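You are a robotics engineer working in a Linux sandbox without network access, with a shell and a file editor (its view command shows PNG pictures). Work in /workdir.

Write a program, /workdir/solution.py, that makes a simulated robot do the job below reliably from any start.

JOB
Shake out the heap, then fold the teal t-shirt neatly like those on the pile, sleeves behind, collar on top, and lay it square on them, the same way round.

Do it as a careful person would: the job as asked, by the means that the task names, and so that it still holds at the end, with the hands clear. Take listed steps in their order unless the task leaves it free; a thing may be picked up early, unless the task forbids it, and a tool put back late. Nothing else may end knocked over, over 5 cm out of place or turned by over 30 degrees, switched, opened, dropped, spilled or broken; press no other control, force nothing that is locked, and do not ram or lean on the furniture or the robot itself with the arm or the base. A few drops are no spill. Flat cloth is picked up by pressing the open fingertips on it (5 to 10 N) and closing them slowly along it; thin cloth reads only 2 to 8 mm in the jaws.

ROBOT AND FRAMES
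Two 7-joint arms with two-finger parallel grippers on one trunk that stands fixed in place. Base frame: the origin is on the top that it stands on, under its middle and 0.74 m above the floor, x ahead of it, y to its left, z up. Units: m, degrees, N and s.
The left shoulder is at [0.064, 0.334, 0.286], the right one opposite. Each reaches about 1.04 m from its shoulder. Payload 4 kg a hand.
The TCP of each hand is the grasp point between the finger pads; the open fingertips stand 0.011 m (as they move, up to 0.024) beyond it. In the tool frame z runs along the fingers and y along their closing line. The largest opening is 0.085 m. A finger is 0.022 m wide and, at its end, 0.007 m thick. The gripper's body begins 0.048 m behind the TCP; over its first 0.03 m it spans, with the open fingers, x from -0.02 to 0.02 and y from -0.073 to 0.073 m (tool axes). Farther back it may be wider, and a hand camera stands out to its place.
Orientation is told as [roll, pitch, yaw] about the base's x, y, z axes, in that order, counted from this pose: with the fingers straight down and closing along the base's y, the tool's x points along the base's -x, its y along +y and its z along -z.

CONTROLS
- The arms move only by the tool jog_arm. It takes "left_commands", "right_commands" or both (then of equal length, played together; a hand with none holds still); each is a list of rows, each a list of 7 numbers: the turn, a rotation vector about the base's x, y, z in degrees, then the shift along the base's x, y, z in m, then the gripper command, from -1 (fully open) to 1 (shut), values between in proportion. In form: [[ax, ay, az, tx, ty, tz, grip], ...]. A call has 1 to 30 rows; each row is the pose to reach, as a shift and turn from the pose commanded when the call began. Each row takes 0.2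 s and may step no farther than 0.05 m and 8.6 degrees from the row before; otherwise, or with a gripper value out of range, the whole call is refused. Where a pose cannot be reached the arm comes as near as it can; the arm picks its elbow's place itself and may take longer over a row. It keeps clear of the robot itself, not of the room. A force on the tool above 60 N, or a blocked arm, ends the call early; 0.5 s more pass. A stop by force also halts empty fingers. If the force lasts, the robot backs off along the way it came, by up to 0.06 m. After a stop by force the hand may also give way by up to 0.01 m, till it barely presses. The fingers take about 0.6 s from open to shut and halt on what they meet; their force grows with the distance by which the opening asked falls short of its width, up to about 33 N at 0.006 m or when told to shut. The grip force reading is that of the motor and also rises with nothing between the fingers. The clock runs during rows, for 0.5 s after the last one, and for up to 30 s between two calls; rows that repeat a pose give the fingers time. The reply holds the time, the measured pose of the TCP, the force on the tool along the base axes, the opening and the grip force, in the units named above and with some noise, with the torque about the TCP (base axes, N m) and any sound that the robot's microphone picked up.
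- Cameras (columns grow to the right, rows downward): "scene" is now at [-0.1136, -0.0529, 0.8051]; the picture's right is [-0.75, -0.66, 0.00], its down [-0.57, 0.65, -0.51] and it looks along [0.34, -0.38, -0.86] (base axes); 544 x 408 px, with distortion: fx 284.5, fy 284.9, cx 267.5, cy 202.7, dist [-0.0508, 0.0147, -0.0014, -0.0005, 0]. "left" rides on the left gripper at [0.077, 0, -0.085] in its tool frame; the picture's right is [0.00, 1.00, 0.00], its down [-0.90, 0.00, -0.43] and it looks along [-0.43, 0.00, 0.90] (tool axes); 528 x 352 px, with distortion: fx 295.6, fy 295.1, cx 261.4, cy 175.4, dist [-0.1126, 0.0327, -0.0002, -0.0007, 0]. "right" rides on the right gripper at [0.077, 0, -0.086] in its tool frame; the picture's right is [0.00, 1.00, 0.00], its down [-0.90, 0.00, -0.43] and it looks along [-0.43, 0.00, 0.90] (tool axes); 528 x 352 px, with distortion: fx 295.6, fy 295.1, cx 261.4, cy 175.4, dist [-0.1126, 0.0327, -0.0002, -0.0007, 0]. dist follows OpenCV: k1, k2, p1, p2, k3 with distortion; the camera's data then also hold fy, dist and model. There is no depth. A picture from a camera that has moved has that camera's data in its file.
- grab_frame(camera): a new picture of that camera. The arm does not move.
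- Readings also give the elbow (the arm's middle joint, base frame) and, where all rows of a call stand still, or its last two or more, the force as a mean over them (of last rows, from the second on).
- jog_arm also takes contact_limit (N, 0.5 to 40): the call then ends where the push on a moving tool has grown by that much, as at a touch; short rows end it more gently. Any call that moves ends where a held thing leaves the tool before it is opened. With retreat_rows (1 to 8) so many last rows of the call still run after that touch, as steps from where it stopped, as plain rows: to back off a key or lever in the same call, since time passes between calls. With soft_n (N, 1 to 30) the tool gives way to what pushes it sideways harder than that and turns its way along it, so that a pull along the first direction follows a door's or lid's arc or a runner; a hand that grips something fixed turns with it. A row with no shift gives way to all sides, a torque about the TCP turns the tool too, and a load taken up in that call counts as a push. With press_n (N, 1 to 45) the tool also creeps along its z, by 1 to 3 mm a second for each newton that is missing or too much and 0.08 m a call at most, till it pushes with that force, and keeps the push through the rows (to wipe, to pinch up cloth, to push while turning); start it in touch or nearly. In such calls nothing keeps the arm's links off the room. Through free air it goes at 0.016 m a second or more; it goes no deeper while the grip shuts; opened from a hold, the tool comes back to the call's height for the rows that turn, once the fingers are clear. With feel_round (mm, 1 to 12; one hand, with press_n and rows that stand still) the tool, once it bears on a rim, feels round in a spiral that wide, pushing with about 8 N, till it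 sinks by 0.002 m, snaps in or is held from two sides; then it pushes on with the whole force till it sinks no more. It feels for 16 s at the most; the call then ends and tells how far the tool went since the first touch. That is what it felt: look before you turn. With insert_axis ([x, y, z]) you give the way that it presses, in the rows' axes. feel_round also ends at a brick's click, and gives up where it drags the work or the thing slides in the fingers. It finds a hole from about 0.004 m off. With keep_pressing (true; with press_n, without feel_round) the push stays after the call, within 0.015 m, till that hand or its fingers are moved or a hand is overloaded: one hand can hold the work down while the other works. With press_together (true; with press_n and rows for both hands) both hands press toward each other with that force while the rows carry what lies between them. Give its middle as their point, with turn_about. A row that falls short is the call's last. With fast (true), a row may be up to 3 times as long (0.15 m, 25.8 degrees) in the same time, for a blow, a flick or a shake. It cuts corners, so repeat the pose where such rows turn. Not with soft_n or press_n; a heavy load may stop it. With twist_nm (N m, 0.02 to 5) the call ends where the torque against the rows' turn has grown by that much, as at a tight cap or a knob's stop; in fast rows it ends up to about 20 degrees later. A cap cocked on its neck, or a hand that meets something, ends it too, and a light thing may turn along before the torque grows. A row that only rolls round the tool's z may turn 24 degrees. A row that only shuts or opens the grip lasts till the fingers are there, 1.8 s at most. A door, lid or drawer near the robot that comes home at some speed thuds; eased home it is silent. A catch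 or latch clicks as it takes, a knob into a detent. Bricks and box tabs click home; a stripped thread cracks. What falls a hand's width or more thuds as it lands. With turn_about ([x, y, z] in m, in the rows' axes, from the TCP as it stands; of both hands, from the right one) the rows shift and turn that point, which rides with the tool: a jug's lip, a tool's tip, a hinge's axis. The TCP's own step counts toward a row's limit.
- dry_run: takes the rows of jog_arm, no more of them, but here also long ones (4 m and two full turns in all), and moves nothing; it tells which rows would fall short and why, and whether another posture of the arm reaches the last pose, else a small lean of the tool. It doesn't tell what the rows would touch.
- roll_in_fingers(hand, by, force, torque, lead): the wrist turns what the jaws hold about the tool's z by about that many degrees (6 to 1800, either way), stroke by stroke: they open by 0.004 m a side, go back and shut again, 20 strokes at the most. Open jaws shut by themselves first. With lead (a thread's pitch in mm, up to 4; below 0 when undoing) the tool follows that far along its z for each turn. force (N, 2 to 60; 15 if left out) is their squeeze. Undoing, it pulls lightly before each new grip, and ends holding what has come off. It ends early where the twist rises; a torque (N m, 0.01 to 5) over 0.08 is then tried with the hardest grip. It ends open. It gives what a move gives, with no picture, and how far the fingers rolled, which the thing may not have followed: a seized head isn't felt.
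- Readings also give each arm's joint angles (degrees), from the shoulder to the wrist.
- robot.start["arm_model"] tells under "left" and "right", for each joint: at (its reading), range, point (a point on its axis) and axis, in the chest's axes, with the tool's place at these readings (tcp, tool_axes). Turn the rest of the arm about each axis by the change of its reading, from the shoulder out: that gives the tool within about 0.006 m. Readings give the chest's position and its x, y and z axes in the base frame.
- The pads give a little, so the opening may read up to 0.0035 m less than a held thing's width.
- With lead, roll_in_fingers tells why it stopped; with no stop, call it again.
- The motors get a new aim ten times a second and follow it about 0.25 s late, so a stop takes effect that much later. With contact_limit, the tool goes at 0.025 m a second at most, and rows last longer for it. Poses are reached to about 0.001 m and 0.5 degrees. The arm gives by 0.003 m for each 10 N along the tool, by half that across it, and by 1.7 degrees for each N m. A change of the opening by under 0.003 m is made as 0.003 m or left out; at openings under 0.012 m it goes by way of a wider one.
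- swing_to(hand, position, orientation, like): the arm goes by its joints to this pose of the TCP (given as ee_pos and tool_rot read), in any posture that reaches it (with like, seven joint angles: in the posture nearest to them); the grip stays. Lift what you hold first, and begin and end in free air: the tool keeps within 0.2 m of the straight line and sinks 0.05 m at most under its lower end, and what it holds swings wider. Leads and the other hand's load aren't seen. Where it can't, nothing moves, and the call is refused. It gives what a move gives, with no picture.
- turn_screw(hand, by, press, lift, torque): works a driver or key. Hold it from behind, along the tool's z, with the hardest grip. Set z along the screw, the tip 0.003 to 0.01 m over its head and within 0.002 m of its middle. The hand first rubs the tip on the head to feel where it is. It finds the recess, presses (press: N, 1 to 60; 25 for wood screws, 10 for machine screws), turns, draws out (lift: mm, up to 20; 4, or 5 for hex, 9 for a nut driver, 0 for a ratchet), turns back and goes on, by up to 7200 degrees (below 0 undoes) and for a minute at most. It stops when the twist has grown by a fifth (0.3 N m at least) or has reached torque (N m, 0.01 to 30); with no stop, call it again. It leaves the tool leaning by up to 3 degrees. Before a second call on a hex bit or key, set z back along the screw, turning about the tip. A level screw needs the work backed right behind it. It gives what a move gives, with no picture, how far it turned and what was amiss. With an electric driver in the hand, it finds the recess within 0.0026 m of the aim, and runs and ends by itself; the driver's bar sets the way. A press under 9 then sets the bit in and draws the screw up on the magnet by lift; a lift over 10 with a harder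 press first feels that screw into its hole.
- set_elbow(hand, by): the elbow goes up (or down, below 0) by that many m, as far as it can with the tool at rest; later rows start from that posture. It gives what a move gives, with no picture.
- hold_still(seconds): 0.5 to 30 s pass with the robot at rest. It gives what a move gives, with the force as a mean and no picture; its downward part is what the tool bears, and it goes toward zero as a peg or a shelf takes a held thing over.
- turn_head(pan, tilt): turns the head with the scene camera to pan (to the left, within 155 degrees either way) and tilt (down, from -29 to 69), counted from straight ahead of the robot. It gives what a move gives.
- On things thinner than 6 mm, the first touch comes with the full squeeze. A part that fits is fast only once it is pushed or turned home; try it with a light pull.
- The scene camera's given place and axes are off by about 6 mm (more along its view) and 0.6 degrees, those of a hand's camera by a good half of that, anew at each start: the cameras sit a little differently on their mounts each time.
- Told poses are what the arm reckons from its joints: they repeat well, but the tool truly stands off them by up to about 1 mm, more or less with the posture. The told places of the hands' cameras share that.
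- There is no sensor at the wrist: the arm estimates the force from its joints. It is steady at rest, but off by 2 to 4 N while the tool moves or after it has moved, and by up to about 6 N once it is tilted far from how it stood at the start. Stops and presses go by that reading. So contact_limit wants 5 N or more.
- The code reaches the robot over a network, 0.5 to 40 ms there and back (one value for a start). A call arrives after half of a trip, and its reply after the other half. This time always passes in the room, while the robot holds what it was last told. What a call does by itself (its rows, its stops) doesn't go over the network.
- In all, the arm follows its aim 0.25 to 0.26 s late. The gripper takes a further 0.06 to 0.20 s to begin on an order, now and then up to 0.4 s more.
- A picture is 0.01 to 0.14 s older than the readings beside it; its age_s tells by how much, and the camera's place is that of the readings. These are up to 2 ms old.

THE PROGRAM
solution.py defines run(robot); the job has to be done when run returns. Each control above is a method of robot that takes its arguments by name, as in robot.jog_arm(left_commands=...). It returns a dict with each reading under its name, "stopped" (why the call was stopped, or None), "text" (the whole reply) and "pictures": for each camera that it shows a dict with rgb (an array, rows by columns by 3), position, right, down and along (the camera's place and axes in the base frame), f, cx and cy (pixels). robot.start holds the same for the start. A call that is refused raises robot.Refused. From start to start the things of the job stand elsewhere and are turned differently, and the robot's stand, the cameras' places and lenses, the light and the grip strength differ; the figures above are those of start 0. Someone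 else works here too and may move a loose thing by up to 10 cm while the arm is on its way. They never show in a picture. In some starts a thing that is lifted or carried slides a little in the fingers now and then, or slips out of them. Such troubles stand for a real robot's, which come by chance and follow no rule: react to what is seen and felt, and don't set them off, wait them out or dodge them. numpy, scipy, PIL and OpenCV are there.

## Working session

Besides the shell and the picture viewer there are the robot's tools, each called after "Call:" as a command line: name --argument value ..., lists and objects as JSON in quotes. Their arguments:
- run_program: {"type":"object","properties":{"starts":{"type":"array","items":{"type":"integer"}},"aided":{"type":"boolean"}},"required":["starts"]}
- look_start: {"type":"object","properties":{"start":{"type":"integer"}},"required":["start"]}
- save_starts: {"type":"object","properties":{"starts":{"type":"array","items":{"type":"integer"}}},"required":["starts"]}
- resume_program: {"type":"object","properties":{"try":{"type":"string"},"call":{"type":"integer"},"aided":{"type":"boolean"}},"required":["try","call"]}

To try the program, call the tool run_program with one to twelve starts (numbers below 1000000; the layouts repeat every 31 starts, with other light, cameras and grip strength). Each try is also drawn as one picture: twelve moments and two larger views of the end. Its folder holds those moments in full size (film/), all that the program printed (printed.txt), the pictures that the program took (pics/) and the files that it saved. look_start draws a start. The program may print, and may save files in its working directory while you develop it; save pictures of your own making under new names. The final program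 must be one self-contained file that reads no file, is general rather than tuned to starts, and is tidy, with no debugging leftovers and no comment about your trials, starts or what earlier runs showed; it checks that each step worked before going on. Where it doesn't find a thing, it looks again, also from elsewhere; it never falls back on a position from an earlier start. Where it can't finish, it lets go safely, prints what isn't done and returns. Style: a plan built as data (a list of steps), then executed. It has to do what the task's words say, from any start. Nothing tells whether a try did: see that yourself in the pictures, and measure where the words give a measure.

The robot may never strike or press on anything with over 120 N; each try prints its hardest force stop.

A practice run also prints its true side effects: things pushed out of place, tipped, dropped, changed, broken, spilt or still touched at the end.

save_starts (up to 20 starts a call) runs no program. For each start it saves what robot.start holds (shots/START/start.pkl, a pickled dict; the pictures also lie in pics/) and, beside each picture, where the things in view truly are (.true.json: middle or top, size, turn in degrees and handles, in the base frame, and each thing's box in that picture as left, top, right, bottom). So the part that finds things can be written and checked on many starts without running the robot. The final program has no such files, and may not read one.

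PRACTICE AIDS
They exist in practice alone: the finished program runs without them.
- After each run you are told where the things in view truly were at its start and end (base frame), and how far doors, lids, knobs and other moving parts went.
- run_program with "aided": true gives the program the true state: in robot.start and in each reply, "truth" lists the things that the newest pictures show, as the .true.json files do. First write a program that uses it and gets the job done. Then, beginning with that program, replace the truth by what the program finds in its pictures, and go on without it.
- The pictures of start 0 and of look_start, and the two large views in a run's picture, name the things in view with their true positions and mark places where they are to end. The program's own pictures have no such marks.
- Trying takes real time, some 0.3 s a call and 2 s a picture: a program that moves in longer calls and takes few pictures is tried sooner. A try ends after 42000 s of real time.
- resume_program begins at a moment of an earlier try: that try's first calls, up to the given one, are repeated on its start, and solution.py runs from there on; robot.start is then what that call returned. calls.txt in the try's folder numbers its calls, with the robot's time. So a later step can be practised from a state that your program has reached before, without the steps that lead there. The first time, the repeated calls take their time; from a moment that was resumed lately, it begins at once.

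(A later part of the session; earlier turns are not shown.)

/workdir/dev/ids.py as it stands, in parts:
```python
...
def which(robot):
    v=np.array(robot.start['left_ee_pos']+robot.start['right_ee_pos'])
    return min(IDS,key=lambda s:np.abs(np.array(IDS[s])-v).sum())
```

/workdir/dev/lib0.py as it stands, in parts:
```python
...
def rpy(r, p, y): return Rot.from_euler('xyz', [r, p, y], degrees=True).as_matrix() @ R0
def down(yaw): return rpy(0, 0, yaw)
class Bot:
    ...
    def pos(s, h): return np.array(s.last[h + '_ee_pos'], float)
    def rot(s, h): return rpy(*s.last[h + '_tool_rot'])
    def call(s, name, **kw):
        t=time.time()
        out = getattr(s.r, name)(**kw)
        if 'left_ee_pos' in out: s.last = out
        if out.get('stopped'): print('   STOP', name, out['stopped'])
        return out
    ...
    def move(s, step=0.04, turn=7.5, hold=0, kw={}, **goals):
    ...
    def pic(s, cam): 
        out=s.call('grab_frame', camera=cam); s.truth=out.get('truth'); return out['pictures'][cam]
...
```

Call:
run_program --starts '[12,22,27,5]' --aided true

```text
start 12: the program ran to its end; ended at 31 s after 17 calls; force stops 0; side effects: class tee is still touched; picture: runs/005_start12/film.png
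truly, at the start (base frame, m): teal t-shirt middle [0.617, 0.063, 0.031], its own corners (two of the hem, then the upper outer ends) [[0.613, 0.141, 0.001], [0.62, 0.068, 0.002], [0.513, 0.017, 0.001], [0.695, 0.114, 0.001]], the middle of its top edge [0.589, -0.02, 0.005], 21% lying open; folded teal t-shirt middle [0.519, -0.213, 0.031], turned -177.0 degrees; folded teal t-shirt middle [0.511, -0.213, 0.01], turned -180.0 degrees
truly, at the end (base frame, m): teal t-shirt middle [0.493, 0.014, 0.391], its own corners (two of the hem, then the upper outer ends) [[0.489, 0.145, 0.195], [0.509, -0.128, 0.233], [0.482, -0.203, 0.462], [0.509, 0.203, 0.451]], the middle of its top edge [0.501, 0.007, 0.378], 14% lying open
, 0.1815, 0.3136]
left_tool_rot: [0.0, 0.0, 0.0]
left_contact_force ht joints allow a turn about the tool's z of: [360.0, -40.0]
chest position: [0.0001, 0.0001, 0.2858]
chest axes: [[1.0, 0.0, 0.0001], [0.0, 1.0, 0.0], [-0.0001, 0.0, 1.0]]
head pan, tilt: [0.1, 48.0]
120.14812326431274
{'name': 'teal t-shirt', 'centre': [0.567, 0.033, 0.042], 'corners': [[0.47, -0.085, 0.088], [0.716, 0.126, 0.007], [0.623, 0.158, 0.011], [0.422, -0.061, 0.12]], 'top_z': 0.137, 'own_corners': [[0.605, 0.139, 0.002], [0.576, 0.05, 0.003], [0.437, -0.062, 0.125], [0.694, 0.111, 0.001]], 'lies_open': 0.26, 'neck': [0.563, -0.044, 0.002]}
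pre t 18.0 l: [0.6813, 0.1039, 0.0298] [0.1, -0.1, 28.1] F[0.2, -1.4, -0.2] w0.0452 g0.1 r: [0.4554, -0.0535, 0.1435] [0.0, -0.2, 28.2] F[-0.4, 0.9, 0.2] w0.0056 g5.2
pinched t 26.2 l: [0.6834, 0.1044, 0.0281] [-0.1, -0.6, 28.2] F[-0.9, 0.3, 6.9] w0.0065 g4.7 r: [0.4553, -0.0535, 0.1435] [0.0, -0.2, 28.2] F[-0.5, 1.0, 0.3] w0.0056 g5.5
time_s: 26.2
left_ee_pos: [0.6834, 0.1044, 0.0281]
left_tool_rot: [-0.1, -0.6, 28.2]
left_contact_fo ft joints allow a turn about the tool's z of: [60.0, -330.0]
chest position: [0.0001, 0.0001, 0.2858]
chest axes: [[1.0, 0.0, 0.0002], [0.0, 1.0, 0.0], [-0.0002, 0.0, 1.0]]
head pan, tilt: [0.1, 48.0]
up t 29.4 l: [0.4972, 0.1961, 0.4754] [-0.5, 0.2, -0.3] F[0.1, -8.2, -0.3] w0.0043 g31.2 r: [0.4989, -0.1966, 0.4805] [0.6, 0.1, 0.1] F[-0.8, 8.2, 0.6] w0.0068 g7.8
{'name': 'teal t-shirt', 'centre': [0.492, 0.012, 0.392], 'corners': [[0.471, -0.204, 0.45], [0.518, -0.194, 0.463], [0.529, 0.202, 0.449], [0.479, 0.198, 0.459]], 'top_z': 0.474, 'own_corners': [[0.473, 0.127, 0.191], [0.536, -0.022, 0.267], [0.479, -0.195, 0.461], [0.51, 0.195, 0.449]], 'lies_open': 0.16, 'neck': [0.506, 0.003, 0.373]}
373.0273427963257
   STOP jog_arm stopped in row 1 (left hand): the force on the tool changed by as much as was asked; the commanded pose now lies on the row's line, as far along as the tool got
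wide t 30.9 l: [0.4963, 0.2054, 0.478] [-1.0, 0.1, -0.7] F[0.5, -10.4, -0.1] w0.0043 g32.3 r: [0.498, -0.2043, 0.4813] [1.2, 0.1, 0.7] F[-1.8, 9.7, 1.3] w0.0068 g8.7
{'name': 'teal t-shirt', 'centre': [0.493, 0.014, 0.391], 'corners': [[0.471, -0.207, 0.464], [0.514, -0.204, 0.462], [0.529, 0.21, 0.465], [0.477, 0.206, 0.461]], 'top_z': 0.475, 'own_corners': [[0.489, 0.145, 0.194], [0.507, -0.129, 0.232], [0.482, -0.203, 0.462], [0.509, 0.203, 0.451]], 'lies_open': 0.14, 'neck': [0.503, 0.008, 0.378]}
399.810263633728
22:30:12

start 22: the program ran to its end; ended at 30 s after 12 calls; force stops 0; side effects: class tee is still touched; picture: runs/005_start22/film.png
truly, at the start (base frame, m): teal t-shirt middle [0.607, 0.056, 0.031], its own corners (two of the hem, then the upper outer ends) [[0.61, 0.134, 0.001], [0.61, 0.061, 0.002], [0.5, 0.018, 0.001], [0.688, 0.1, 0.001]], the middle of its top edge [0.572, -0.025, 0.005], 20% lying open; folded teal t-shirt middle [0.459, -0.221, 0.031], turned -172.0 degrees; folded teal t-shirt middle [0.456, -0.223, 0.01], turned -175.0 degrees
truly, at the end (base frame, m): teal t-shirt middle [0.584, 0.0, 0.445], its own corners (two of the hem, then the upper outer ends) [[0.53, 0.011, 0.225], [0.652, -0.021, 0.38], [0.549, 0.0, 0.655], [0.6, -0.011, 0.254]], the middle of its top edge [0.566, 0.079, 0.488], 10% lying open
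start 22 22:23:32
pre t 5.6 l: [0.4067, 0.2145, 0.351] [0.0, -0.1, -0.1] F[0.1, 0.1, 0.1] w0.0852 g0.1 r: [0.5226, 0.0264, 0.0299] [0.0, 0.2, 23.6] F[-0.2, 0.1, -0.7] w0.0295 g0.0
pinched t 13.4 l: [0.4067, 0.2145, 0.3511] [0.0, -0.1, -0.1] F[0.1, 0.2, 0.1] w0.0852 g0.1 r: [0.5242, 0.0272, 0.0267] [-0.4, 0.1, 23.6] F[1.4, -2.2, 7.0] w0.0053 g5.3
time_s: 13.4
left_ee_pos: [0.4067, 0.2145, 0.3511]
left_tool_rot: [0.0, -0.1, -0.1]
left_contact_for ]
right joints allow a turn about the tool's z of: [360.0, -40.0]
chest position: [0.0, 0.0, 0.2859]
chest axes: [[1.0, 0.0, 0.0001], [0.0, 1.0, 0.0], [-0.0001, 0.0, 1.0]]
head pan, tilt: [-0.1, 47.9]
116.09176516532898
{'name': 'teal t-shirt', 'centre': [0.546, 0.018, 0.123], 'corners': [[0.499, -0.046, 0.292], [0.667, -0.007, 0.006], [0.594, 0.094, 0.014], [0.452, 0.03, 0.176]], 'top_z': 0.336, 'own_corners': [[0.588, 0.083, 0.001], [0.497, -0.003, 0.05], [0.474, 0.0, 0.322], [0.643, 0.003, 0.001]], 'lies_open': 0.15, 'neck': [0.473, 0.012, 0.128]}
   short right 0.012 time_s: 18.9
left_ee_pos: [0.4495, 0.45, 0.3501]
left_tool_rot: [0.0, -0.1, -0.1]
left_contact_force: [-0.2, 0.8, -0.7]
left_moment: [-0.12, -0.16, 0.11]
left_width: 0.0852
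left_gripper_force: 0.2
lef
up t 18.9 l: [0.4495, 0.45, 0.3501] [0.0, -0.1, -0.1] F[-0.2, 0.8, -0.7] w0.0852 g0.2 r: [0.5477, -0.001, 0.6885] [0.0, -49.0, -0.2] F[-0.9, -1.7, -4.0] w0.004 g2.4
{'name': 'teal t-shirt', 'centre': [0.586, -0.001, 0.447], 'corners': [[0.649, -0.033, 0.38], [0.672, 0.031, 0.327], [0.541, 0.088, 0.539], [0.522, -0.057, 0.315]], 'top_z': 0.689, 'own_corners': [[0.53, 0.003, 0.226], [0.65, -0.021, 0.381], [0.548, -0.001, 0.656], [0.605, -0.003, 0.255]], 'lies_open': 0.11, 'neck': [0.552, 0.073, 0.49]}
184.52459287643433
shaken t 29.5 l: [0.4494, 0.45, 0.3501] [0.0, -0.1, -0.1] F[-0.2, 0.8, -0.7] w0.0852 g0.2 r: [0.5478, -0.0008, 0.6878] [0.0, -49.0, -0.2] F[-1.0, -2.1, -4.3] w0.004 g2.3
{'name': 'teal t-shirt', 'centre': [0.584, 0.0, 0.446], 'corners': [[0.65, -0.032, 0.379], [0.666, 0.025, 0.323], [0.551, 0.093, 0.538], [0.515, -0.035, 0.306]], 'top_z': 0.688, 'own_corners': [[0.53, 0.011, 0.225], [0.652, -0.021, 0.38], [0.549, 0.0, 0.655], [0.6, -0.011, 0.254]], 'lies_open': 0.1, 'neck': [0.565, 0.079, 0.489]}
294.321076631546
22:28:26

start 27: the program ran to its end; ended at 25 s after 17 calls; force stops 0; side effects: class tee is still touched; picture: runs/005_start27/film.png
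truly, at the start (base frame, m): teal t-shirt middle [0.618, 0.065, 0.031], its own corners (two of the hem, then the upper outer ends) [[0.608, 0.142, 0.001], [0.62, 0.07, 0.002], [0.519, 0.01, 0.001], [0.692, 0.122, 0.001]], the middle of its top edge [0.597, -0.021, 0.005], 20% lying open; folded teal t-shirt middle [0.538, -0.21, 0.031], turned -172.0 degrees; folded teal t-shirt middle [0.535, -0.212, 0.01], turned -175.0 degrees
truly, at the end (base frame, m): teal t-shirt middle [0.491, 0.003, 0.398], its own corners (two of the hem, then the upper outer ends) [[0.468, 0.117, 0.199], [0.504, -0.125, 0.256], [0.479, -0.199, 0.465], [0.516, 0.199, 0.459]], the middle of its top edge [0.498, -0.004, 0.376], 14% lying open
6, 0.2687, 0.3387]
left_tool_rot: [0.0, 0.0, 0.0]
left_contact_force ]
right joints allow a turn about the tool's z of: [360.0, -30.0]
chest position: [0.0, -0.0, 0.2856]
chest axes: [[1.0, 0.0, 0.0001], [0.0, 1.0, 0.0], [-0.0001, 0.0, 1.0]]
head pan, tilt: [0.1, 48.1]
120.96844959259033
{'name': 'teal t-shirt', 'centre': [0.563, 0.027, 0.043], 'corners': [[0.531, -0.09, 0.002], [0.71, 0.133, 0.008], [0.601, 0.154, 0.007], [0.431, -0.07, 0.127]], 'top_z': 0.139, 'own_corners': [[0.587, 0.132, 0.001], [0.553, 0.025, 0.003], [0.442, -0.069, 0.125], [0.691, 0.117, 0.001]], 'lies_open': 0.26, 'neck': [0.576, -0.051, 0.003]}
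pre t 18.1 l: [0.6793, 0.1089, 0.0304] [0.0, 0.1, 33.2] F[-0.8, -1.5, 0.5] w0.0452 g0.0 r: [0.4593, -0.0586, 0.1426] [0.0, -0.1, 33.2] F[1.1, 0.4, 0.2] w0.0044 g39.0
pinched t 21.0 l: [0.6806, 0.1097, 0.0268] [-0.1, -0.3, 33.0] F[-1.4, -0.2, 7.6] w0.004 g38.8 r: [0.4592, -0.0586, 0.1425] [0.0, -0.1, 33.2] F[1.1, 0.3, 0.2] w0.0044 g38.7
time_s: 21.0
left_ee_pos: [0.6806, 0.1097, 0.0268]
left_tool_rot: [-0.1, -0.3, 33.0]
left_contact_fo 9]
left joints allow a turn about the tool's z of: [70.0, -320.0]
chest position: [0.0, -0.0, 0.2856]
chest axes: [[1.0, 0.0, 0.0002], [0.0, 1.0, 0.0], [-0.0002, 0.0, 1.0]]
head pan, tilt: [0.1, 48.1]
up t 24.1 l: [0.4972, 0.1968, 0.4774] [-0.5, 0.0, 0.3] F[0.6, -8.4, -1.2] w0.004 g38.5 r: [0.4983, -0.1969, 0.4809] [0.9, -0.1, 0.5] F[1.6, 7.9, -0.5] w0.0044 g38.9
{'name': 'teal t-shirt', 'centre': [0.49, 0.005, 0.4], 'corners': [[0.469, -0.202, 0.454], [0.528, -0.189, 0.448], [0.527, 0.203, 0.471], [0.474, 0.197, 0.458]], 'top_z': 0.478, 'own_corners': [[0.471, 0.106, 0.199], [0.522, -0.088, 0.272], [0.479, -0.196, 0.464], [0.516, 0.197, 0.458]], 'lies_open': 0.14, 'neck': [0.5, -0.003, 0.373]}
282.9979124069214
   STOP jog_arm stopped in row 1 (left hand): the force on the tool changed by as much as was asked; the commanded pose now lies on the row's line, as far along as the tool got
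wide t 25.4 l: [0.4974, 0.1986, 0.4785] [-0.8, -0.2, 0.1] F[1.0, -8.3, 0.8] w0.004 g38.4 r: [0.4982, -0.2004, 0.4821] [1.0, -0.1, 0.9] F[0.3, 9.3, 0.5] w0.0044 g38.6
{'name': 'teal t-shirt', 'centre': [0.491, 0.003, 0.398], 'corners': [[0.469, -0.206, 0.455], [0.528, -0.191, 0.448], [0.527, 0.205, 0.472], [0.474, 0.198, 0.46]], 'top_z': 0.48, 'own_corners': [[0.468, 0.117, 0.199], [0.504, -0.125, 0.256], [0.479, -0.199, 0.465], [0.516, 0.199, 0.459]], 'lies_open': 0.14, 'neck': [0.498, -0.004, 0.376]}
302.5964298248291
22:28:35

start 5: the program ran to its end; ended at 24 s after 12 calls; force stops 0; side effects: class tee is still touched; picture: runs/005_start5/film.png
truly, at the start (base frame, m): teal t-shirt middle [0.587, 0.054, 0.031], its own corners (two of the hem, then the upper outer ends) [[0.573, 0.13, 0.001], [0.589, 0.059, 0.002], [0.491, -0.006, 0.001], [0.657, 0.114, 0.001]], the middle of its top edge [0.571, -0.033, 0.005], 21% lying open; folded teal t-shirt middle [0.596, -0.239, 0.031], turned 180.0 degrees; folded teal t-shirt middle [0.586, -0.238, 0.01], turned 177.0 degrees
truly, at the end (base frame, m): teal t-shirt middle [0.588, 0.01, 0.478], its own corners (two of the hem, then the upper outer ends) [[0.561, 0.035, 0.267], [0.548, -0.038, 0.418], [0.564, -0.025, 0.683], [0.626, 0.009, 0.278]], the middle of its top edge [0.538, -0.047, 0.493], 11% lying open
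start 5 22:23:32
pre t 4.5 l: [0.4185, 0.1903, 0.3179] [0.0, 0.0, 0.0] F[0.0, 0.1, 0.0] w0.0852 g0.1 r: [0.5109, 0.0068, 0.0305] [0.0, 0.0, -54.2] F[-1.3, -1.1, 0.7] w0.0504 g0.4
pinched t 8.2 l: [0.4185, 0.1903, 0.3179] [0.0, 0.0, 0.0] F[-0.1, 0.0, -0.2] w0.0852 g0.0 r: [0.5131, 0.0075, 0.029] [0.9, -0.1, -54.2] F[-0.4, 0.5, 6.8] w0.0033 g38.7
time_s: 8.2
left_ee_pos: [0.4185, 0.1903, 0.3179]
left_tool_rot: [0.0, 0.0, 0.0]
left_contact_force:  joints allow a turn about the tool's z of: [300.0, -120.0]
chest position: [0.0002, -0.0001, 0.2858]
chest axes: [[1.0, 0.0, 0.0002], [0.0, 1.0, 0.0], [-0.0002, 0.0, 1.0]]
head pan, tilt: [0.0, 48.0]
58.14113998413086
{'name': 'teal t-shirt', 'centre': [0.539, 0.037, 0.12], 'corners': [[0.508, -0.056, 0.06], [0.676, 0.08, 0.007], [0.558, 0.146, 0.012], [0.457, -0.026, 0.153]], 'top_z': 0.346, 'own_corners': [[0.565, 0.127, 0.001], [0.505, -0.043, 0.045], [0.497, -0.026, 0.325], [0.651, 0.074, 0.001]], 'lies_open': 0.19, 'neck': [0.49, -0.037, 0.11]}
up t 13.7 l: [0.4499, 0.45, 0.3494] [0.0, 0.0, 0.0] F[1.0, -1.5, 2.0] w0.0852 g0.2 r: [0.549, -0.0001, 0.6973] [0.2, -50.6, 0.1] F[-1.5, -0.7, -0.4] w0.0033 g37.9
{'name': 'teal t-shirt', 'centre': [0.59, 0.007, 0.477], 'corners': [[0.609, -0.062, 0.386], [0.649, 0.077, 0.32], [0.594, 0.084, 0.361], [0.513, -0.038, 0.54]], 'top_z': 0.717, 'own_corners': [[0.564, 0.028, 0.265], [0.548, -0.038, 0.418], [0.564, -0.025, 0.682], [0.631, 0.001, 0.278]], 'lies_open': 0.11, 'neck': [0.537, -0.046, 0.493]}
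130.64918541908264
shaken t 23.7 l: [0.4499, 0.4499, 0.3494] [0.0, 0.0, 0.0] F[1.1, -1.6, 2.1] w0.0852 g0.1 r: [0.5491, -0.0003, 0.6979] [0.1, -50.6, 0.4] F[-0.5, -1.2, -2.3] w0.0033 g37.8
{'name': 'teal t-shirt', 'centre': [0.588, 0.01, 0.478], 'corners': [[0.611, -0.057, 0.385], [0.64, 0.085, 0.321], [0.597, 0.097, 0.357], [0.514, -0.041, 0.541]], 'top_z': 0.717, 'own_corners': [[0.561, 0.035, 0.266], [0.548, -0.038, 0.418], [0.564, -0.025, 0.683], [0.626, 0.008, 0.278]], 'lies_open': 0.11, 'neck': [0.538, -0.046, 0.493]}
236.6652066707611
22:27:29
```

```bash
cd /workdir; cat runs/005_start22/calls.txt | tr '\n' ';'; ls runs/005_start12/pics/*.png runs/005_start22/pics/*.png | xargs -n1 basename | tr '\n' ' '; cat > dev/mont.py <<'E'
import sys, cv2, numpy as np, glob
def mont(files, cols, out, scale=1.0, crop=None):
    ims=[]
    for f in files:
        im=cv2.imread(f) if isinstance(f,str) else f
        if isinstance(f,str):
            if f.endswith('_left.png') or f.endswith('_right.png'): im=im[::-1,::-1].copy()
        if crop: im=im[crop[1]:crop[3],crop[0]:crop[2]]
        if scale!=1: im=cv2.resize(im,None,fx=scale,fy=scale,interpolation=cv2.INTER_AREA if scale<1 else cv2.INTER_CUBIC)
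        im=np.ascontiguousarray(im)
        if isinstance(f,str):
            p=f.split('/'); cv2.putText(im,[q for q in p if 'start' in q][0].split('_')[-1][5:]+':'+p[-1][:-4] if 'start' in f else p[-1],(3,14),0,0.45,(0,0,255),1)
        ims.append(im)
    H=max(i.shape[0] for i in ims); W=max(i.shape[1] for i in ims)
    rows=(len(ims)+cols-1)//cols; M=np.zeros((rows*H,cols*W,3),np.uint8)
    for k,i in enumerate(ims): M[k//cols*H:k//cols*H+i.shape[0],k%cols*W:k%cols*W+i.shape[1]]=i
    cv2.imwrite(out,M)
if __name__=='__main__':
    mont(sys.argv[3:],int(sys.argv[1]),'/workdir/pics/v.png',float(sys.argv[2]))
E
python3 dev/mont.py 3 1 $(ls runs/005_start12/pics/*.png | tail -n +4) $(ls runs/005_start22/pics/*.png | tail -n 1) $(ls runs/005_start5/pics/*.png | tail -n 1)
```

```text
1 1.1 s turn_head;2 3.8 s jog_arm;3 5.6 s jog_arm;4 5.7 s grab_frame;5 13.4 s jog_arm;6 13.4 s grab_frame;7 16.0 s jog_arm;8 16.1 s grab_frame;9 18.9 s jog_arm;10 18.9 s grab_frame;11 29.5 s jog_arm;12 29.5 s grab_frame;000_left.png 000_right.png 000_scene.png 004_right.png 007_right.png 009_scene.png 012_left.png 015_left.png 017_scene.png 019_scene.png 000_left.png 000_right.png 000_scene.png 005_right.png 008_right.png 010_scene.png 012_scene.png 015_scene.png 
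```

View /workdir/pics/v.png

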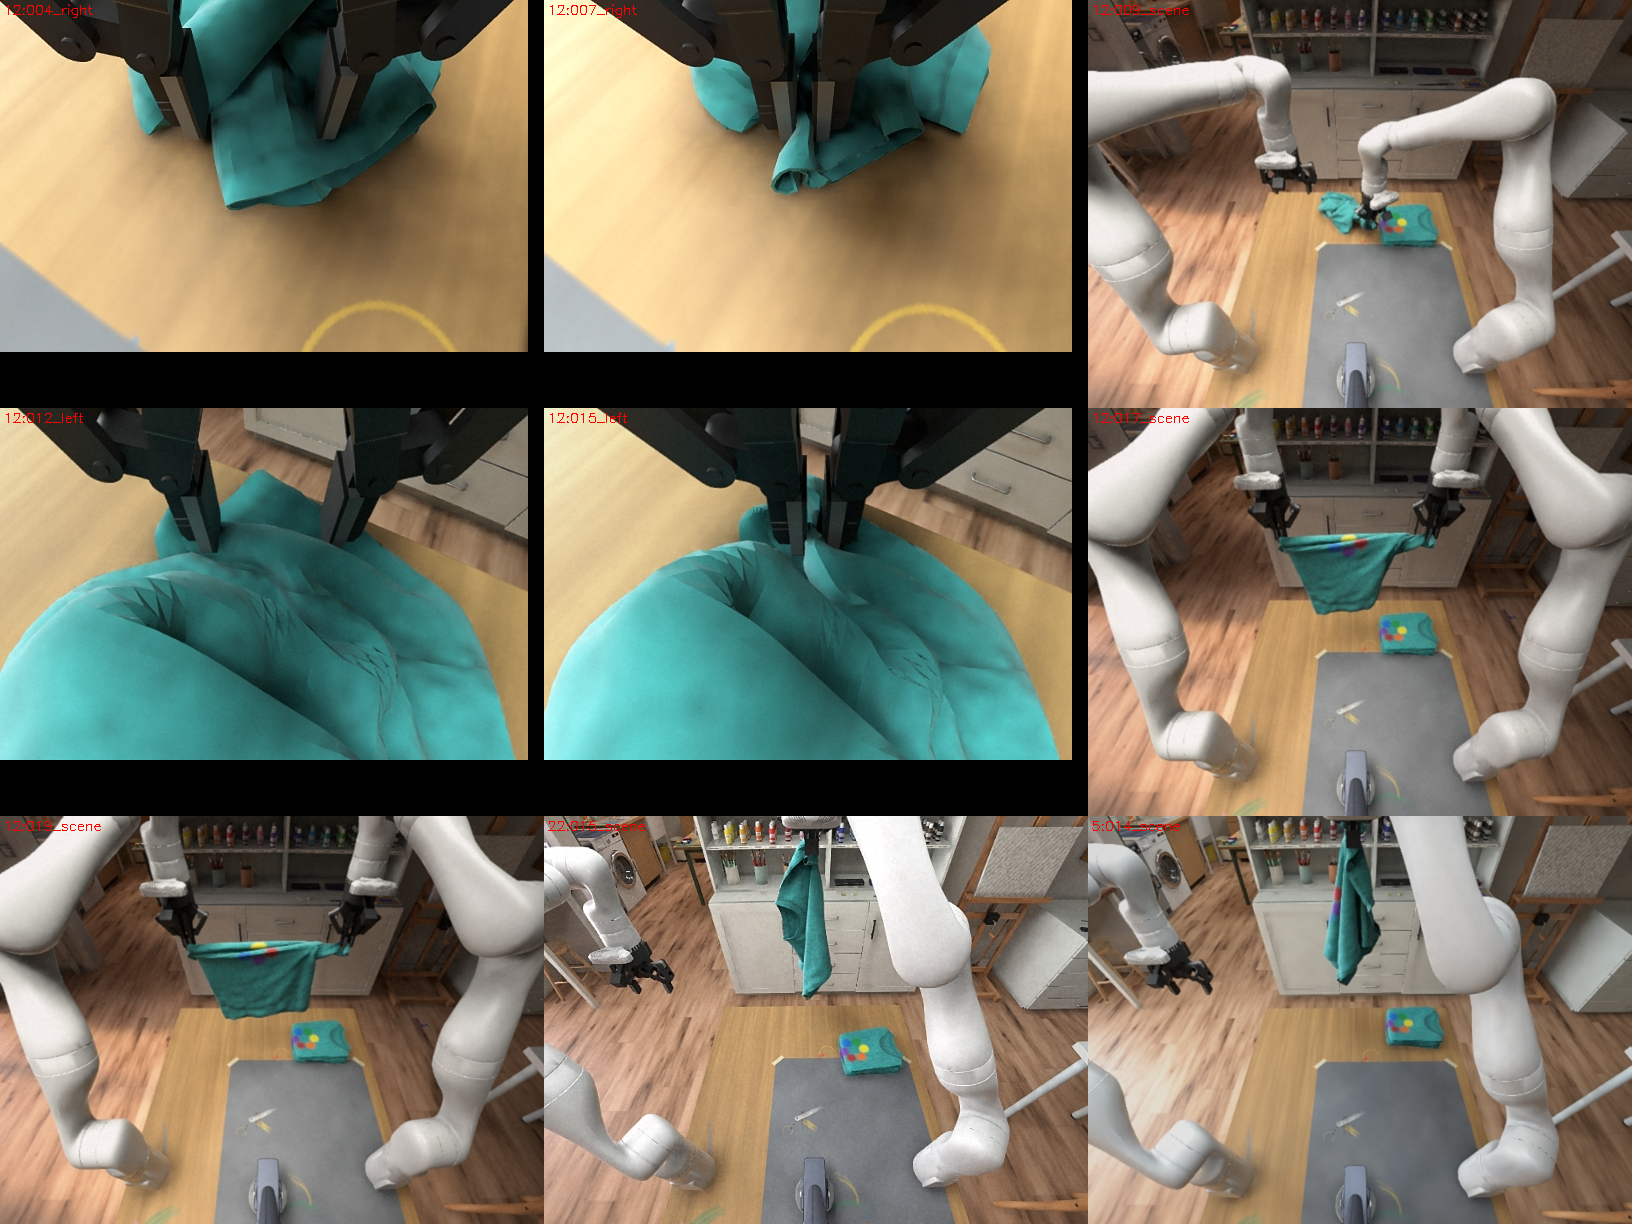

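```bash
cd /workdir/dev
cat > e3.py <<'E'
def run(robot):
    b=Bot(robot); t0=time.time()
    f=open('log.txt','w')
    def dry(**g):
        cmd={}
        for h,(q,R) in g.items():
            cmd[h+'_commands']=[[*np.degrees(Rot.from_matrix(R @ b.rot(h).T).as_rotvec()).tolist(), *(np.array(q) - b.pos(h)).tolist(), 0.0]]
        t=time.time()
        try: o=robot.dry_run(**cmd); txt=o['text']
        except robot.Refused as e: txt='REFUSED '+str(e); o={}
        print({h:v[0] for h,v in g.items()},'%.2f'%(time.time()-t),txt,file=f); return o
    b.move(left=([0.4,0.2,0.25],down(0),0),right=([0.4,-0.2,0.25],down(0),0))
    o=dry(left=([0.4,0.1,0.25],down(0))); print(o.keys(),file=f)
    for d in (0.09,0.08,0.07,0.06,0.05):
        dry(left=([0.4,d,0.2],down(0)),right=([0.4,-d,0.2],down(0)))
    for d in (0.09,0.07,0.05):
        dry(left=([0.4,d,0.2],down(-90)),right=([0.4,-d,0.2],down(90)))
    for x in (0.2,0.15,0.1,0.05):
        dry(left=([x,0.0,0.03],down(0)))
        dry(left=([x,0.0,0.03],down(-90)))
        dry(left=([x,0.0,0.45],down(-90)))
    for x in (0.35,0.3,0.25,0.2):
        dry(left=([x,0.33,0.03],down(0)))
        dry(left=([x,0.2,0.03],down(0)))
    dry(left=([0.3,-0.2,0.03],down(0)),right=([0.5,-0.5,0.25],down(0)))
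    dry(left=([0.25,0.0,0.03],down(-90)),right=([0.55,0.0,0.03],down(90)))
    dry(left=([0.25,0.2,0.03],down(0)),right=([0.55,0.2,0.03],down(0)))
    dry(left=([0.55,0.2,0.03],down(0)),right=([0.25,0.2,0.03],down(0)))
    b.move(left=([0.5,0.3,0.3],down(90),0),right=([0.5,-0.3,0.3],down(-90),0)); print(b.last['text'],file=f)
    b.call('turn_head',pan=0,tilt=69); b.pic('scene')
    b.move(left=([0.35,0.12,0.3],down(180),0),right=([0.5,-0.3,0.3],down(-90),0)); print(b.last['text'],file=f)
    b.pic('left')
    b.move(left=([0.45,0.12,0.35],Rot.from_euler('z',180,degrees=True).as_matrix()@rpy(0,-40,0),0)); print(b.last['text'],file=f)
    b.pic('left')
    f.close()
E
cat lib0.py e3.py > ../solution.py
```

```text
(no output)
```

Call:
run_program --starts '[8]'

```text
start 8: the program ran to its end; ended at 11 s after 41 calls; force stops 0; side effects: none; picture: runs/006_start8/film.png
truly, at the start (base frame, m): teal t-shirt middle [0.497, 0.089, 0.031], its own corners (two of the hem, then the upper outer ends) [[0.483, 0.166, 0.001], [0.499, 0.095, 0.002], [0.401, 0.029, 0.001], [0.567, 0.15, 0.001]], the middle of its top edge [0.481, 0.002, 0.005], 20% lying open; folded teal t-shirt middle [0.472, -0.235, 0.031], turned 179.0 degrees; folded teal t-shirt middle [0.462, -0.233, 0.01], turned 176.0 degrees
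truly, at the end (base frame, m): teal t-shirt middle [0.497, 0.089, 0.031], its own corners (two of the hem, then the upper outer ends) [[0.483, 0.166, 0.001], [0.499, 0.095, 0.002], [0.401, 0.029, 0.001], [0.567, 0.15, 0.001]], the middle of its top edge [0.481, 0.002, 0.005], 20% lying open; folded teal t-shirt middle [0.472, -0.235, 0.031], turned 179.0 degrees; folded teal t-shirt middle [0.462, -0.233, 0.01], turned 176.0 degrees
   short left 0.019 time_s: 10.8
left_ee_pos: [0.433, 0.1202, 0.3412]
left_tool_rot: [0.1, -33.2, -179.9]
left_contact_force: [-1.2, -0.6, 1.6]
left_moment: [0.05, -0.44, -0.47]
left_width: 0.0429
left_gripper_force: 0.0
```

```bash
cd /workdir; d=$(ls -d runs/*|tail -1); ls $d; grep -v -e '^chest' -e moment -e force -e width -e '^head' $d/log.txt | cut -c1-420; python3 dev/mont.py 3 1 $(ls $d/pics/*.png | tail -n 3)
```

```text
calls.txt
film
film.png
log.txt
pics
printed.txt
solution.py
{'left': [0.4, 0.1, 0.25]} 0.06 every row is in reach
dict_keys(['stopped', 'text', 'every row is in reach', 'pictures'])
{'left': [0.4, 0.09, 0.2], 'right': [0.4, -0.09, 0.2]} 0.08 every row is in reach
{'left': [0.4, 0.08, 0.2], 'right': [0.4, -0.08, 0.2]} 0.08 every row is in reach
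{'left': [0.4, 0.07, 0.2], 'right': [0.4, -0.07, 0.2]} 0.07 every row is in reach
{'left': [0.4, 0.06, 0.2], 'right': [0.4, -0.06, 0.2]} 0.07 every row is in reach
{'left': [0.4, 0.05, 0.2], 'right': [0.4, -0.05, 0.2]} 0.07 every row is in reach
{'left': [0.4, 0.09, 0.2], 'right': [0.4, -0.09, 0.2]} 0.10 every row is in reach
{'left': [0.4, 0.07, 0.2], 'right': [0.4, -0.07, 0.2]} 0.10 every row is in reach
{'left': [0.4, 0.05, 0.2], 'right': [0.4, -0.05, 0.2]} 0.10 every row is in reach
{'left': [0.2, 0.0, 0.03]} 0.07 every row is in reach
{'left': [0.2, 0.0, 0.03]} 0.07 every row is in reach
{'left': [0.2, 0.0, 0.45]} 0.07 every row is in reach
{'left': [0.15, 0.0, 0.03]} 0.06 every row is in reach
{'left': [0.15, 0.0, 0.03]} 0.07 every row is in reach
{'left': [0.15, 0.0, 0.45]} 0.07 every row is in reach
{'left': [0.1, 0.0, 0.03]} 0.23 left hand would fall short: row 1 (row 1: the arm would meet the robot's body; short by 0.009 m and 0.0 degrees; no clear posture reaches the last pose from here; it does with the tool turned by [-15.0, 0.0, 0.0] degrees about the base axes)
{'left': [0.1, 0.0, 0.03]} 0.08 every row is in reach
{'left': [0.1, 0.0, 0.45]} 0.08 every row is in reach
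{'left': [0.05, 0.0, 0.03]} 0.27 left hand would fall short: row 1 (row 1: the arm would meet the robot's body; short by 0.059 m and 0.0 degrees; no clear posture reaches the last pose from here)
{'left': [0.05, 0.0, 0.03]} 0.29 left hand would fall short: row 1 (row 1: the arm would meet the robot's body; short by 0.05 m and 10.0 degrees; no clear posture reaches the last pose from here)
{'left': [0.05, 0.0, 0.45]} 0.08 every row is in reach
{'left': [0.35, 0.33, 0.03]} 0.08 every row is in reach
{'left': [0.35, 0.2, 0.03]} 0.06 every row is in reach
{'left': [0.3, 0.33, 0.03]} 0.07 every row is in reach
{'left': [0.3, 0.2, 0.03]} 0.06 every row is in reach
{'left': [0.25, 0.33, 0.03]} 0.19 left hand would fall short: row 1 (row 1: joint 4 at its end (1 is at the shoulder); short by 0.053 m and 0.0 degrees; no clear posture reaches the last pose from here; it does with the tool turned by [-11.0, 11.0, 0.0] degrees about the base axes)
{'left': [0.25, 0.2, 0.03]} 0.07 every row is in reach
{'left': [0.2, 0.33, 0.03]} 0.20 left hand would fall short: row 1 (row 1: joint 4 at its end (1 is at the shoulder); short by 0.097 m and 0.0 degrees; no clear posture reaches the last pose from here; it does with the tool turned by [-21.0, 21.0, 0.0] degrees about the base axes)
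{'left': [0.2, 0.2, 0.03]} 0.17 left hand would fall short: row 1 (row 1: joint 4 at its end (1 is at the shoulder); short by 0.05 m and 0.0 degrees; no clear posture reaches the last pose from here; it does with the tool turned by [0.0, 15.0, 0.0] degrees about the base axes)
{'left': [0.3, -0.2, 0.03], 'right': [0.5, -0.5, 0.25]} 0.10 every row is in reach
{'left': [0.25, 0.0, 0.03], 'right': [0.55, 0.0, 0.03]} 0.27 right hand would fall short: row 1 (row 1: joint 7 at its end (1 is at the shoulder); short by 0.051 m and 14.0 degrees; another posture of the arm reaches the last pose)
{'left': [0.25, 0.2, 0.03], 'right': [0.55, 0.2, 0.03]} 0.11 every row is in reach
{'left': [0.55, 0.2, 0.03], 'right': [0.25, 0.2, 0.03]} 0.10 every row is in reach
time_s: 4.6
left_ee_pos: [0.5007, 0.2995, 0.2998]
left_tool_rot: [-0.2, 0.2, 90.1]
left_joint angles: [-14.8, 21.1, -26.8, 84.3, 9.5, 76.6, 77.3]
left_elbow: [0.2021, 0.3739, 0.6789]
right_ee_pos: [0.5005, -0.2996, 0.3002]
right_tool_rot: [-0.3, 0.1, -89.8]
right_joint angles: [-6.7, 20.0, -14.9, 84.0, 5.0, 76.9, 81.7]
right_elbow: [0.2011, -0.352, 0.6821]
left joints allow a turn about the tool's z of: [140.0, -270.0]
right joints allow a turn about the tool's z of: [320.0, -140.0]
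time_s: 9.0
left_ee_pos: [0.3494, 0.1197, 0.2998]
left_tool_rot: [0.1, -0.1, -180.0]
left_joint angles: [16.7, 9.0, -22.1, 98.9, 3.4, 72.8, -39.6]
left_elbow: [0.1223, 0.317, 0.702]
right_ee_pos: [0.5003, -0.2996, 0.2999]
right_tool_rot: [0.0, 0.1, -90.1]
right_joint angles: [-6.7, 19.8, -14.8, 84.4, 5.0, 76.5, 81.4]
right_elbow: [0.1991, -0.3519, 0.6818]
left joints allow a turn about the tool's z of: [280.0, -140.0]
right joints allow a turn about the tool's z of: [320.0, -140.0]
time_s: 10.8
left_ee_pos: [0.433, 0.1202, 0.3412]
left_tool_rot: [0.1, -33.2, -179.9]
left_joint angles: [9.4, 42.1, -28.5, 51.8, -0.2, 117.5, -36.1]
left_elbow: [0.337, 0.2901, 0.5998]
left hand out of reach, approached as far as the arm can: row 6 (row 6: joint 6 at its end (1 is at the shoulder); short by 0.019 m and 7.0 degrees)
right_ee_pos: [0.5004, -0.2995, 0.3]
right_tool_rot: [0.0, 0.1, -90.1]
right_joint angles: [-6.7, 19.8, -14.8, 84.4, 5.0, 76.5, 81.4]
right_elbow: [0.1991, -0.3519, 0.6818]
left joints allow a turn about the tool's z of: [210.0, -140.0]
```

View /workdir/pics/v.png

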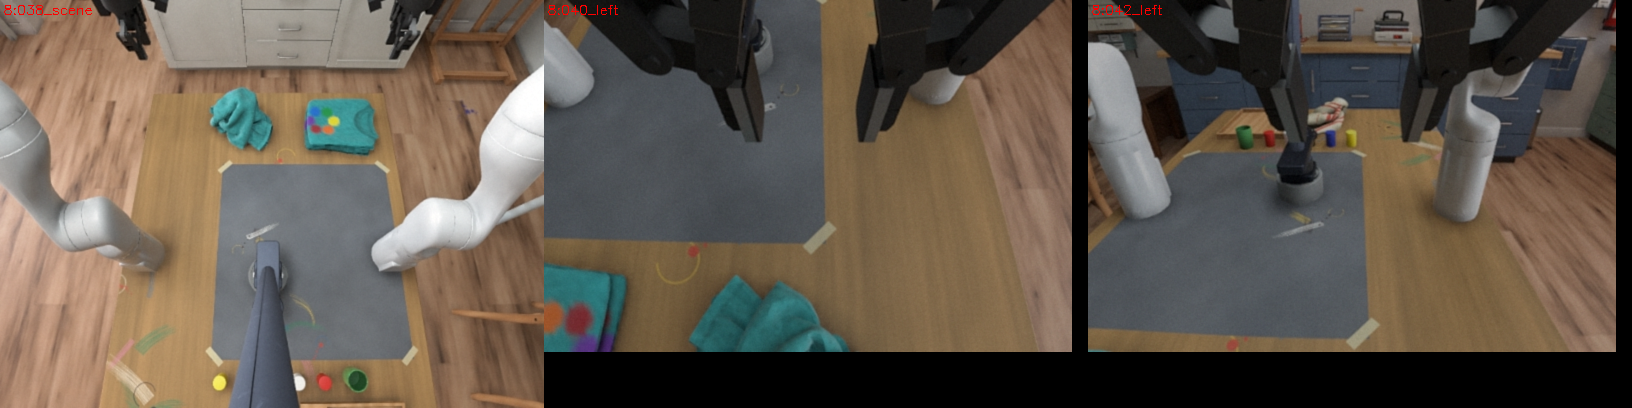

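```bash
cd /workdir/dev; cat > lib1.py <<'E'
import time, json
import numpy as np, cv2
from scipy.spatial.transform import Rotation as Rot
HANDS=('left','right')
R0 = np.diag([-1.0, 1.0, -1.0])
Z=np.array([0,0,1.0])
LOG=open('log.txt','w',buffering=1); T0=time.time()
def log(*a):
    print(*[np.round(x,3).tolist() if isinstance(x,np.ndarray) else x for x in a],file=LOG)
def unit(v): v=np.asarray(v,float); return v/np.linalg.norm(v)
def v3(p,z=0.0): return np.array([p[0],p[1],z],float)
def rpy(r, p, y): return Rot.from_euler('xyz', [r, p, y], degrees=True).as_matrix() @ R0
def down(yaw): return rpy(0, 0, yaw)
def about(axis,deg): return Rot.from_rotvec(unit(axis)*np.radians(deg)).as_matrix()
def gcmd(op): return float(np.clip(1-2*op/0.085,-1,1))
def camdir(c):
    """fingers down, camera on the side c"""
    x=unit(v3(c)); z=-Z; return np.stack([x,np.cross(z,x),z],1)
class Bot:
    def __init__(s, robot):
        s.r = robot; s.last = robot.start; s.truth=robot.start.get('truth')
        s.grip = {h: (1.0 if s.last[h+'_width'] < 0.015 else gcmd(s.last[h+'_width'])) for h in HANDS}
    def pos(s, h): return np.array(s.last[h + '_ee_pos'], float)
    def rot(s, h): return rpy(*s.last[h + '_tool_rot'])
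    def call(s, name, **kw):
        out = getattr(s.r, name)(**kw)
        if 'left_ee_pos' in out: s.last = out
        if out.get('stopped'): log('   STOP', name, out['stopped'][:110])
        for l in out['text'].split('\n'):
            if 'out of reach' in l or 'sound' in l or 'heard' in l: log('   NOTE',l[:220])
        return out
    def play(s, paths, **kw):
        n = max(len(p) for p in paths.values())
        for a in range(0, n, 30):
            cmd = {}
            for h, p in paths.items():
                p = p + [p[-1]] * (n - len(p))
                p0, r0 = s.pos(h), s.rot(h)
                cmd[h + '_commands'] = [[*np.degrees(Rot.from_matrix(R @ r0.T).as_rotvec()).tolist(), *(np.array(q) - p0).tolist(), float(g)] for q, R, g in p[a:a + 30]]
                s.grip[h] = p[min(a+29,n-1)][2]
            out = s.call('jog_arm', **cmd, **kw)
            if out['stopped']: break
        return out
    def path(s, ways, step=0.045, turn=8.0, **kw):
        """ways: list of dict hand -> (pos, R, grip), optional 'n' or 'step'"""
        hands=[h for h in HANDS if any(h in w for w in ways)]
        cur={h:(s.pos(h),s.rot(h),s.grip[h]) for h in hands}; paths={h:[] for h in hands}
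        for w in ways:
            n=w.get('n',1); G={}
            for h in hands:
                g=list(w.get(h,())); g+=[None]*(3-len(g))
                G[h]=tuple(cur[h][i] if g[i] is None else g[i] for i in range(3))
                n=max(n,int(np.ceil(np.linalg.norm(np.array(G[h][0])-cur[h][0])/w.get('step',step)-1e-6)),int(np.ceil(np.degrees(Rot.from_matrix(G[h][1]@cur[h][1].T).magnitude())/turn-1e-6)))
            for h in hands:
                p0,r0,g0=cur[h]; q,R,g=G[h]; q=np.array(q,float); v=Rot.from_matrix(R@r0.T).as_rotvec()
                paths[h]+=[(p0+(q-p0)*t,Rot.from_rotvec(v*t).as_matrix()@r0,g0+(g-g0)*t if w.get('ramp') else g) for t in np.arange(1,n+1)/n]
                cur[h]=(q,R,g)
        out=s.play(paths,**kw)
        for h in hands:
            e=np.linalg.norm(s.pos(h)-cur[h][0])
            if e>0.01 and not out['stopped'] and 'press_n' not in kw: log('   short',h,round(e,3))
        return out
    def move(s, **w): return s.path([w])
    def pic(s, cam):
        out=s.call('grab_frame', camera=cam); s.truth=out.get('truth'); return out['pictures'][cam]
    def show(s, tag=''):
        L=s.last
        log(tag, 't', L['time_s'],'real %.0f'%(time.time()-T0), *[f"{h[0]}: {np.round(L[h+'_ee_pos'],3).tolist()} F{L[h+'_contact_force']} w{L[h+'_width']} g{L[h+'_gripper_force']}" for h in HANDS])
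    def shirt(s):
        for t in s.truth or []:
            if t['name']=='teal t-shirt': return t
    def look(s,tag):
        s.pic('scene'); t=s.shirt(); s.show(tag)
        if t: log('      own',t['own_corners'],'neck',t['neck'],'top',t['top_z'],'open',t['lies_open'])
        return t
def pinch(b,goals,op=0.045,style='M',press=7,z0=0.03,above=0.13):
    g=gcmd(op)
    b.path([{h:(v3(q,above),R,g) for h,(q,R) in goals.items()},{h:(v3(q,z0),) for h,(q,R) in goals.items()}])
    if style=='F': rows=[[0,0,0,0,0,0,g]]*3+[[0,0,0,0,0,0,1]]
    elif style=='M': rows=[[0,0,0,0,0,0,g]]*3+[[0,0,0,0,0,0,x] for x in ((g+gcmd(0.016))/2,gcmd(0.016),1)]
    else: rows=[[0,0,0,0,0,0,g]]*3+[[0,0,0,0.0002*(i+1),0,0,float(x)] for i,x in enumerate([*np.linspace(g,gcmd(0.014),5)[1:],1,1,1])]
    b.call('jog_arm',**{h+'_commands':rows for h in goals},press_n=press)
    for h in goals: b.grip[h]=1
    b.show('pinched')
E
cat > e4.py <<'E'
def pair(c,d,z,ax=np.array([0,1.0,0])): return dict(left=(v3(c,z)+ax*d/2,),right=(v3(c,z)-ax*d/2,))
def stretch(b,c,z,dmax):
    b.path([pair(c,dmax,z)],contact_limit=5); b.show('taut')
    return np.linalg.norm(b.pos('left')-b.pos('right'))
def run(robot):
    b=Bot(robot); s=which(robot); k=[5,7,8,9,10,12,13,17,20,22,24,27].index(s); style='FMS'[k%3]; log('start',s,style)
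    sh=b.shirt(); oc=np.array(sh['own_corners']); c=np.array(sh['centre'])
    d=unit(v3(oc[3]-oc[2]))
    b.call('turn_head',pan=8,tilt=55)
    q2=oc[2]+0.018*unit(v3(c-oc[2])); q3=oc[3]+0.010*unit(v3(c-oc[3]))
    b.move(left=(v3(q3,0.25),down(-90),0),right=(v3(q2,0.25)+[0,-0.1,0],down(20),0))
    pinch(b,dict(left=(q3,camdir(d)),right=(q2,camdir(-d))),style=style)
    m=(q2+q3)/2; C=np.array([0.5,0.13])
    w=pair(C,0.33,0.42); w['left']+=(down(-90),); w['right']+=(down(90),)
    b.path([dict(left=(v3(q3,0.15),),right=(v3(q2,0.15),)),w])
    D=stretch(b,C,0.42,0.5)-0.01; b.look('hang')
    if k%2:
        b.path([dict(pair(C+[x,0],D,z)) for x,z in ((0.06,0.46),(-0.06,0.38),(0.06,0.46),(-0.06,0.38),(0,0.42))],step=0.149,fast=True); b.look('shaken')
    # lay toward the robot
    x1=0.27
    b.path([pair([x1+0.33,0.13],D,0.33),pair([x1+0.12,0.13],D,0.13),pair([x1,0.13],D,0.04)],step=0.04)
    b.look('laid')
    b.path([dict(left=(None,None,gcmd(0.04)),right=(None,None,gcmd(0.04))),dict(left=(b.pos('left')+[0,0.03,0.1],),right=(b.pos('right')+[0,-0.03,0.1],)),dict(left=([0.45,0.45,0.3],),right=([0.45,-0.25,0.3],))])
    sh=b.look('released'); oc=np.array(sh['own_corners'])
    hl,hr=(oc[0],oc[1]) if oc[0][1]>oc[1][1] else (oc[1],oc[0])
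    ax=unit(v3(hl-hr)); n=np.array([-ax[1],ax[0],0]); n*=np.sign(n@(np.array(sh['centre'])-hl))
    ql=hl+0.018*unit(n-ax); qr=hr+0.018*unit(n+ax)
    if (k//2)%2: pinch(b,dict(left=(ql,camdir(ax-n)),right=(qr,camdir(-ax-n))),style=style,above=0.08)
    else: pinch(b,dict(left=(ql+0.005*(n-ax),camdir(ax)),right=(qr+0.005*(n+ax),camdir(-ax))),style=style,above=0.08)
    D=np.linalg.norm(ql-qr)-0.02
    ca=(ql+qr)/2
    b.path([pair(ca[:2]+[-0.03,0],D,0.15,ax),pair(C,D,0.45)])
    D=stretch(b,C,0.45,0.4)-0.005; b.look('hang2')
    if k%2:
        b.path([dict(pair(C+[x,0],D,z)) for x,z in ((0.06,0.48),(-0.06,0.42),(0.06,0.48),(-0.06,0.42),(0,0.45))],step=0.149,fast=True); b.look('shaken')
    x1=0.17
    b.path([pair([x1+0.42,0.10],D,0.41),pair([x1+0.12,0.10],D,0.11),pair([x1,0.10],D,0.035)],step=0.04)
    b.look('laid')
    b.path([dict(left=(None,None,gcmd(0.04)),right=(None,None,gcmd(0.04))),dict(left=(b.pos('left')+[0,0.0,0.1],),right=(b.pos('right')+[0,-0.0,0.1],)),dict(left=([0.45,0.45,0.3],),right=([0.45,-0.25,0.3],))])
    b.look('released')
    b.move(left=([0.38,0.10,0.33],down(-90)@rpy(0,0,0).T@rpy(0,20,0),-1)); b.pic('left'); b.show('end')
E
cat lib1.py ids.py e4.py > ../solution.py
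```

```text
(no output)
```

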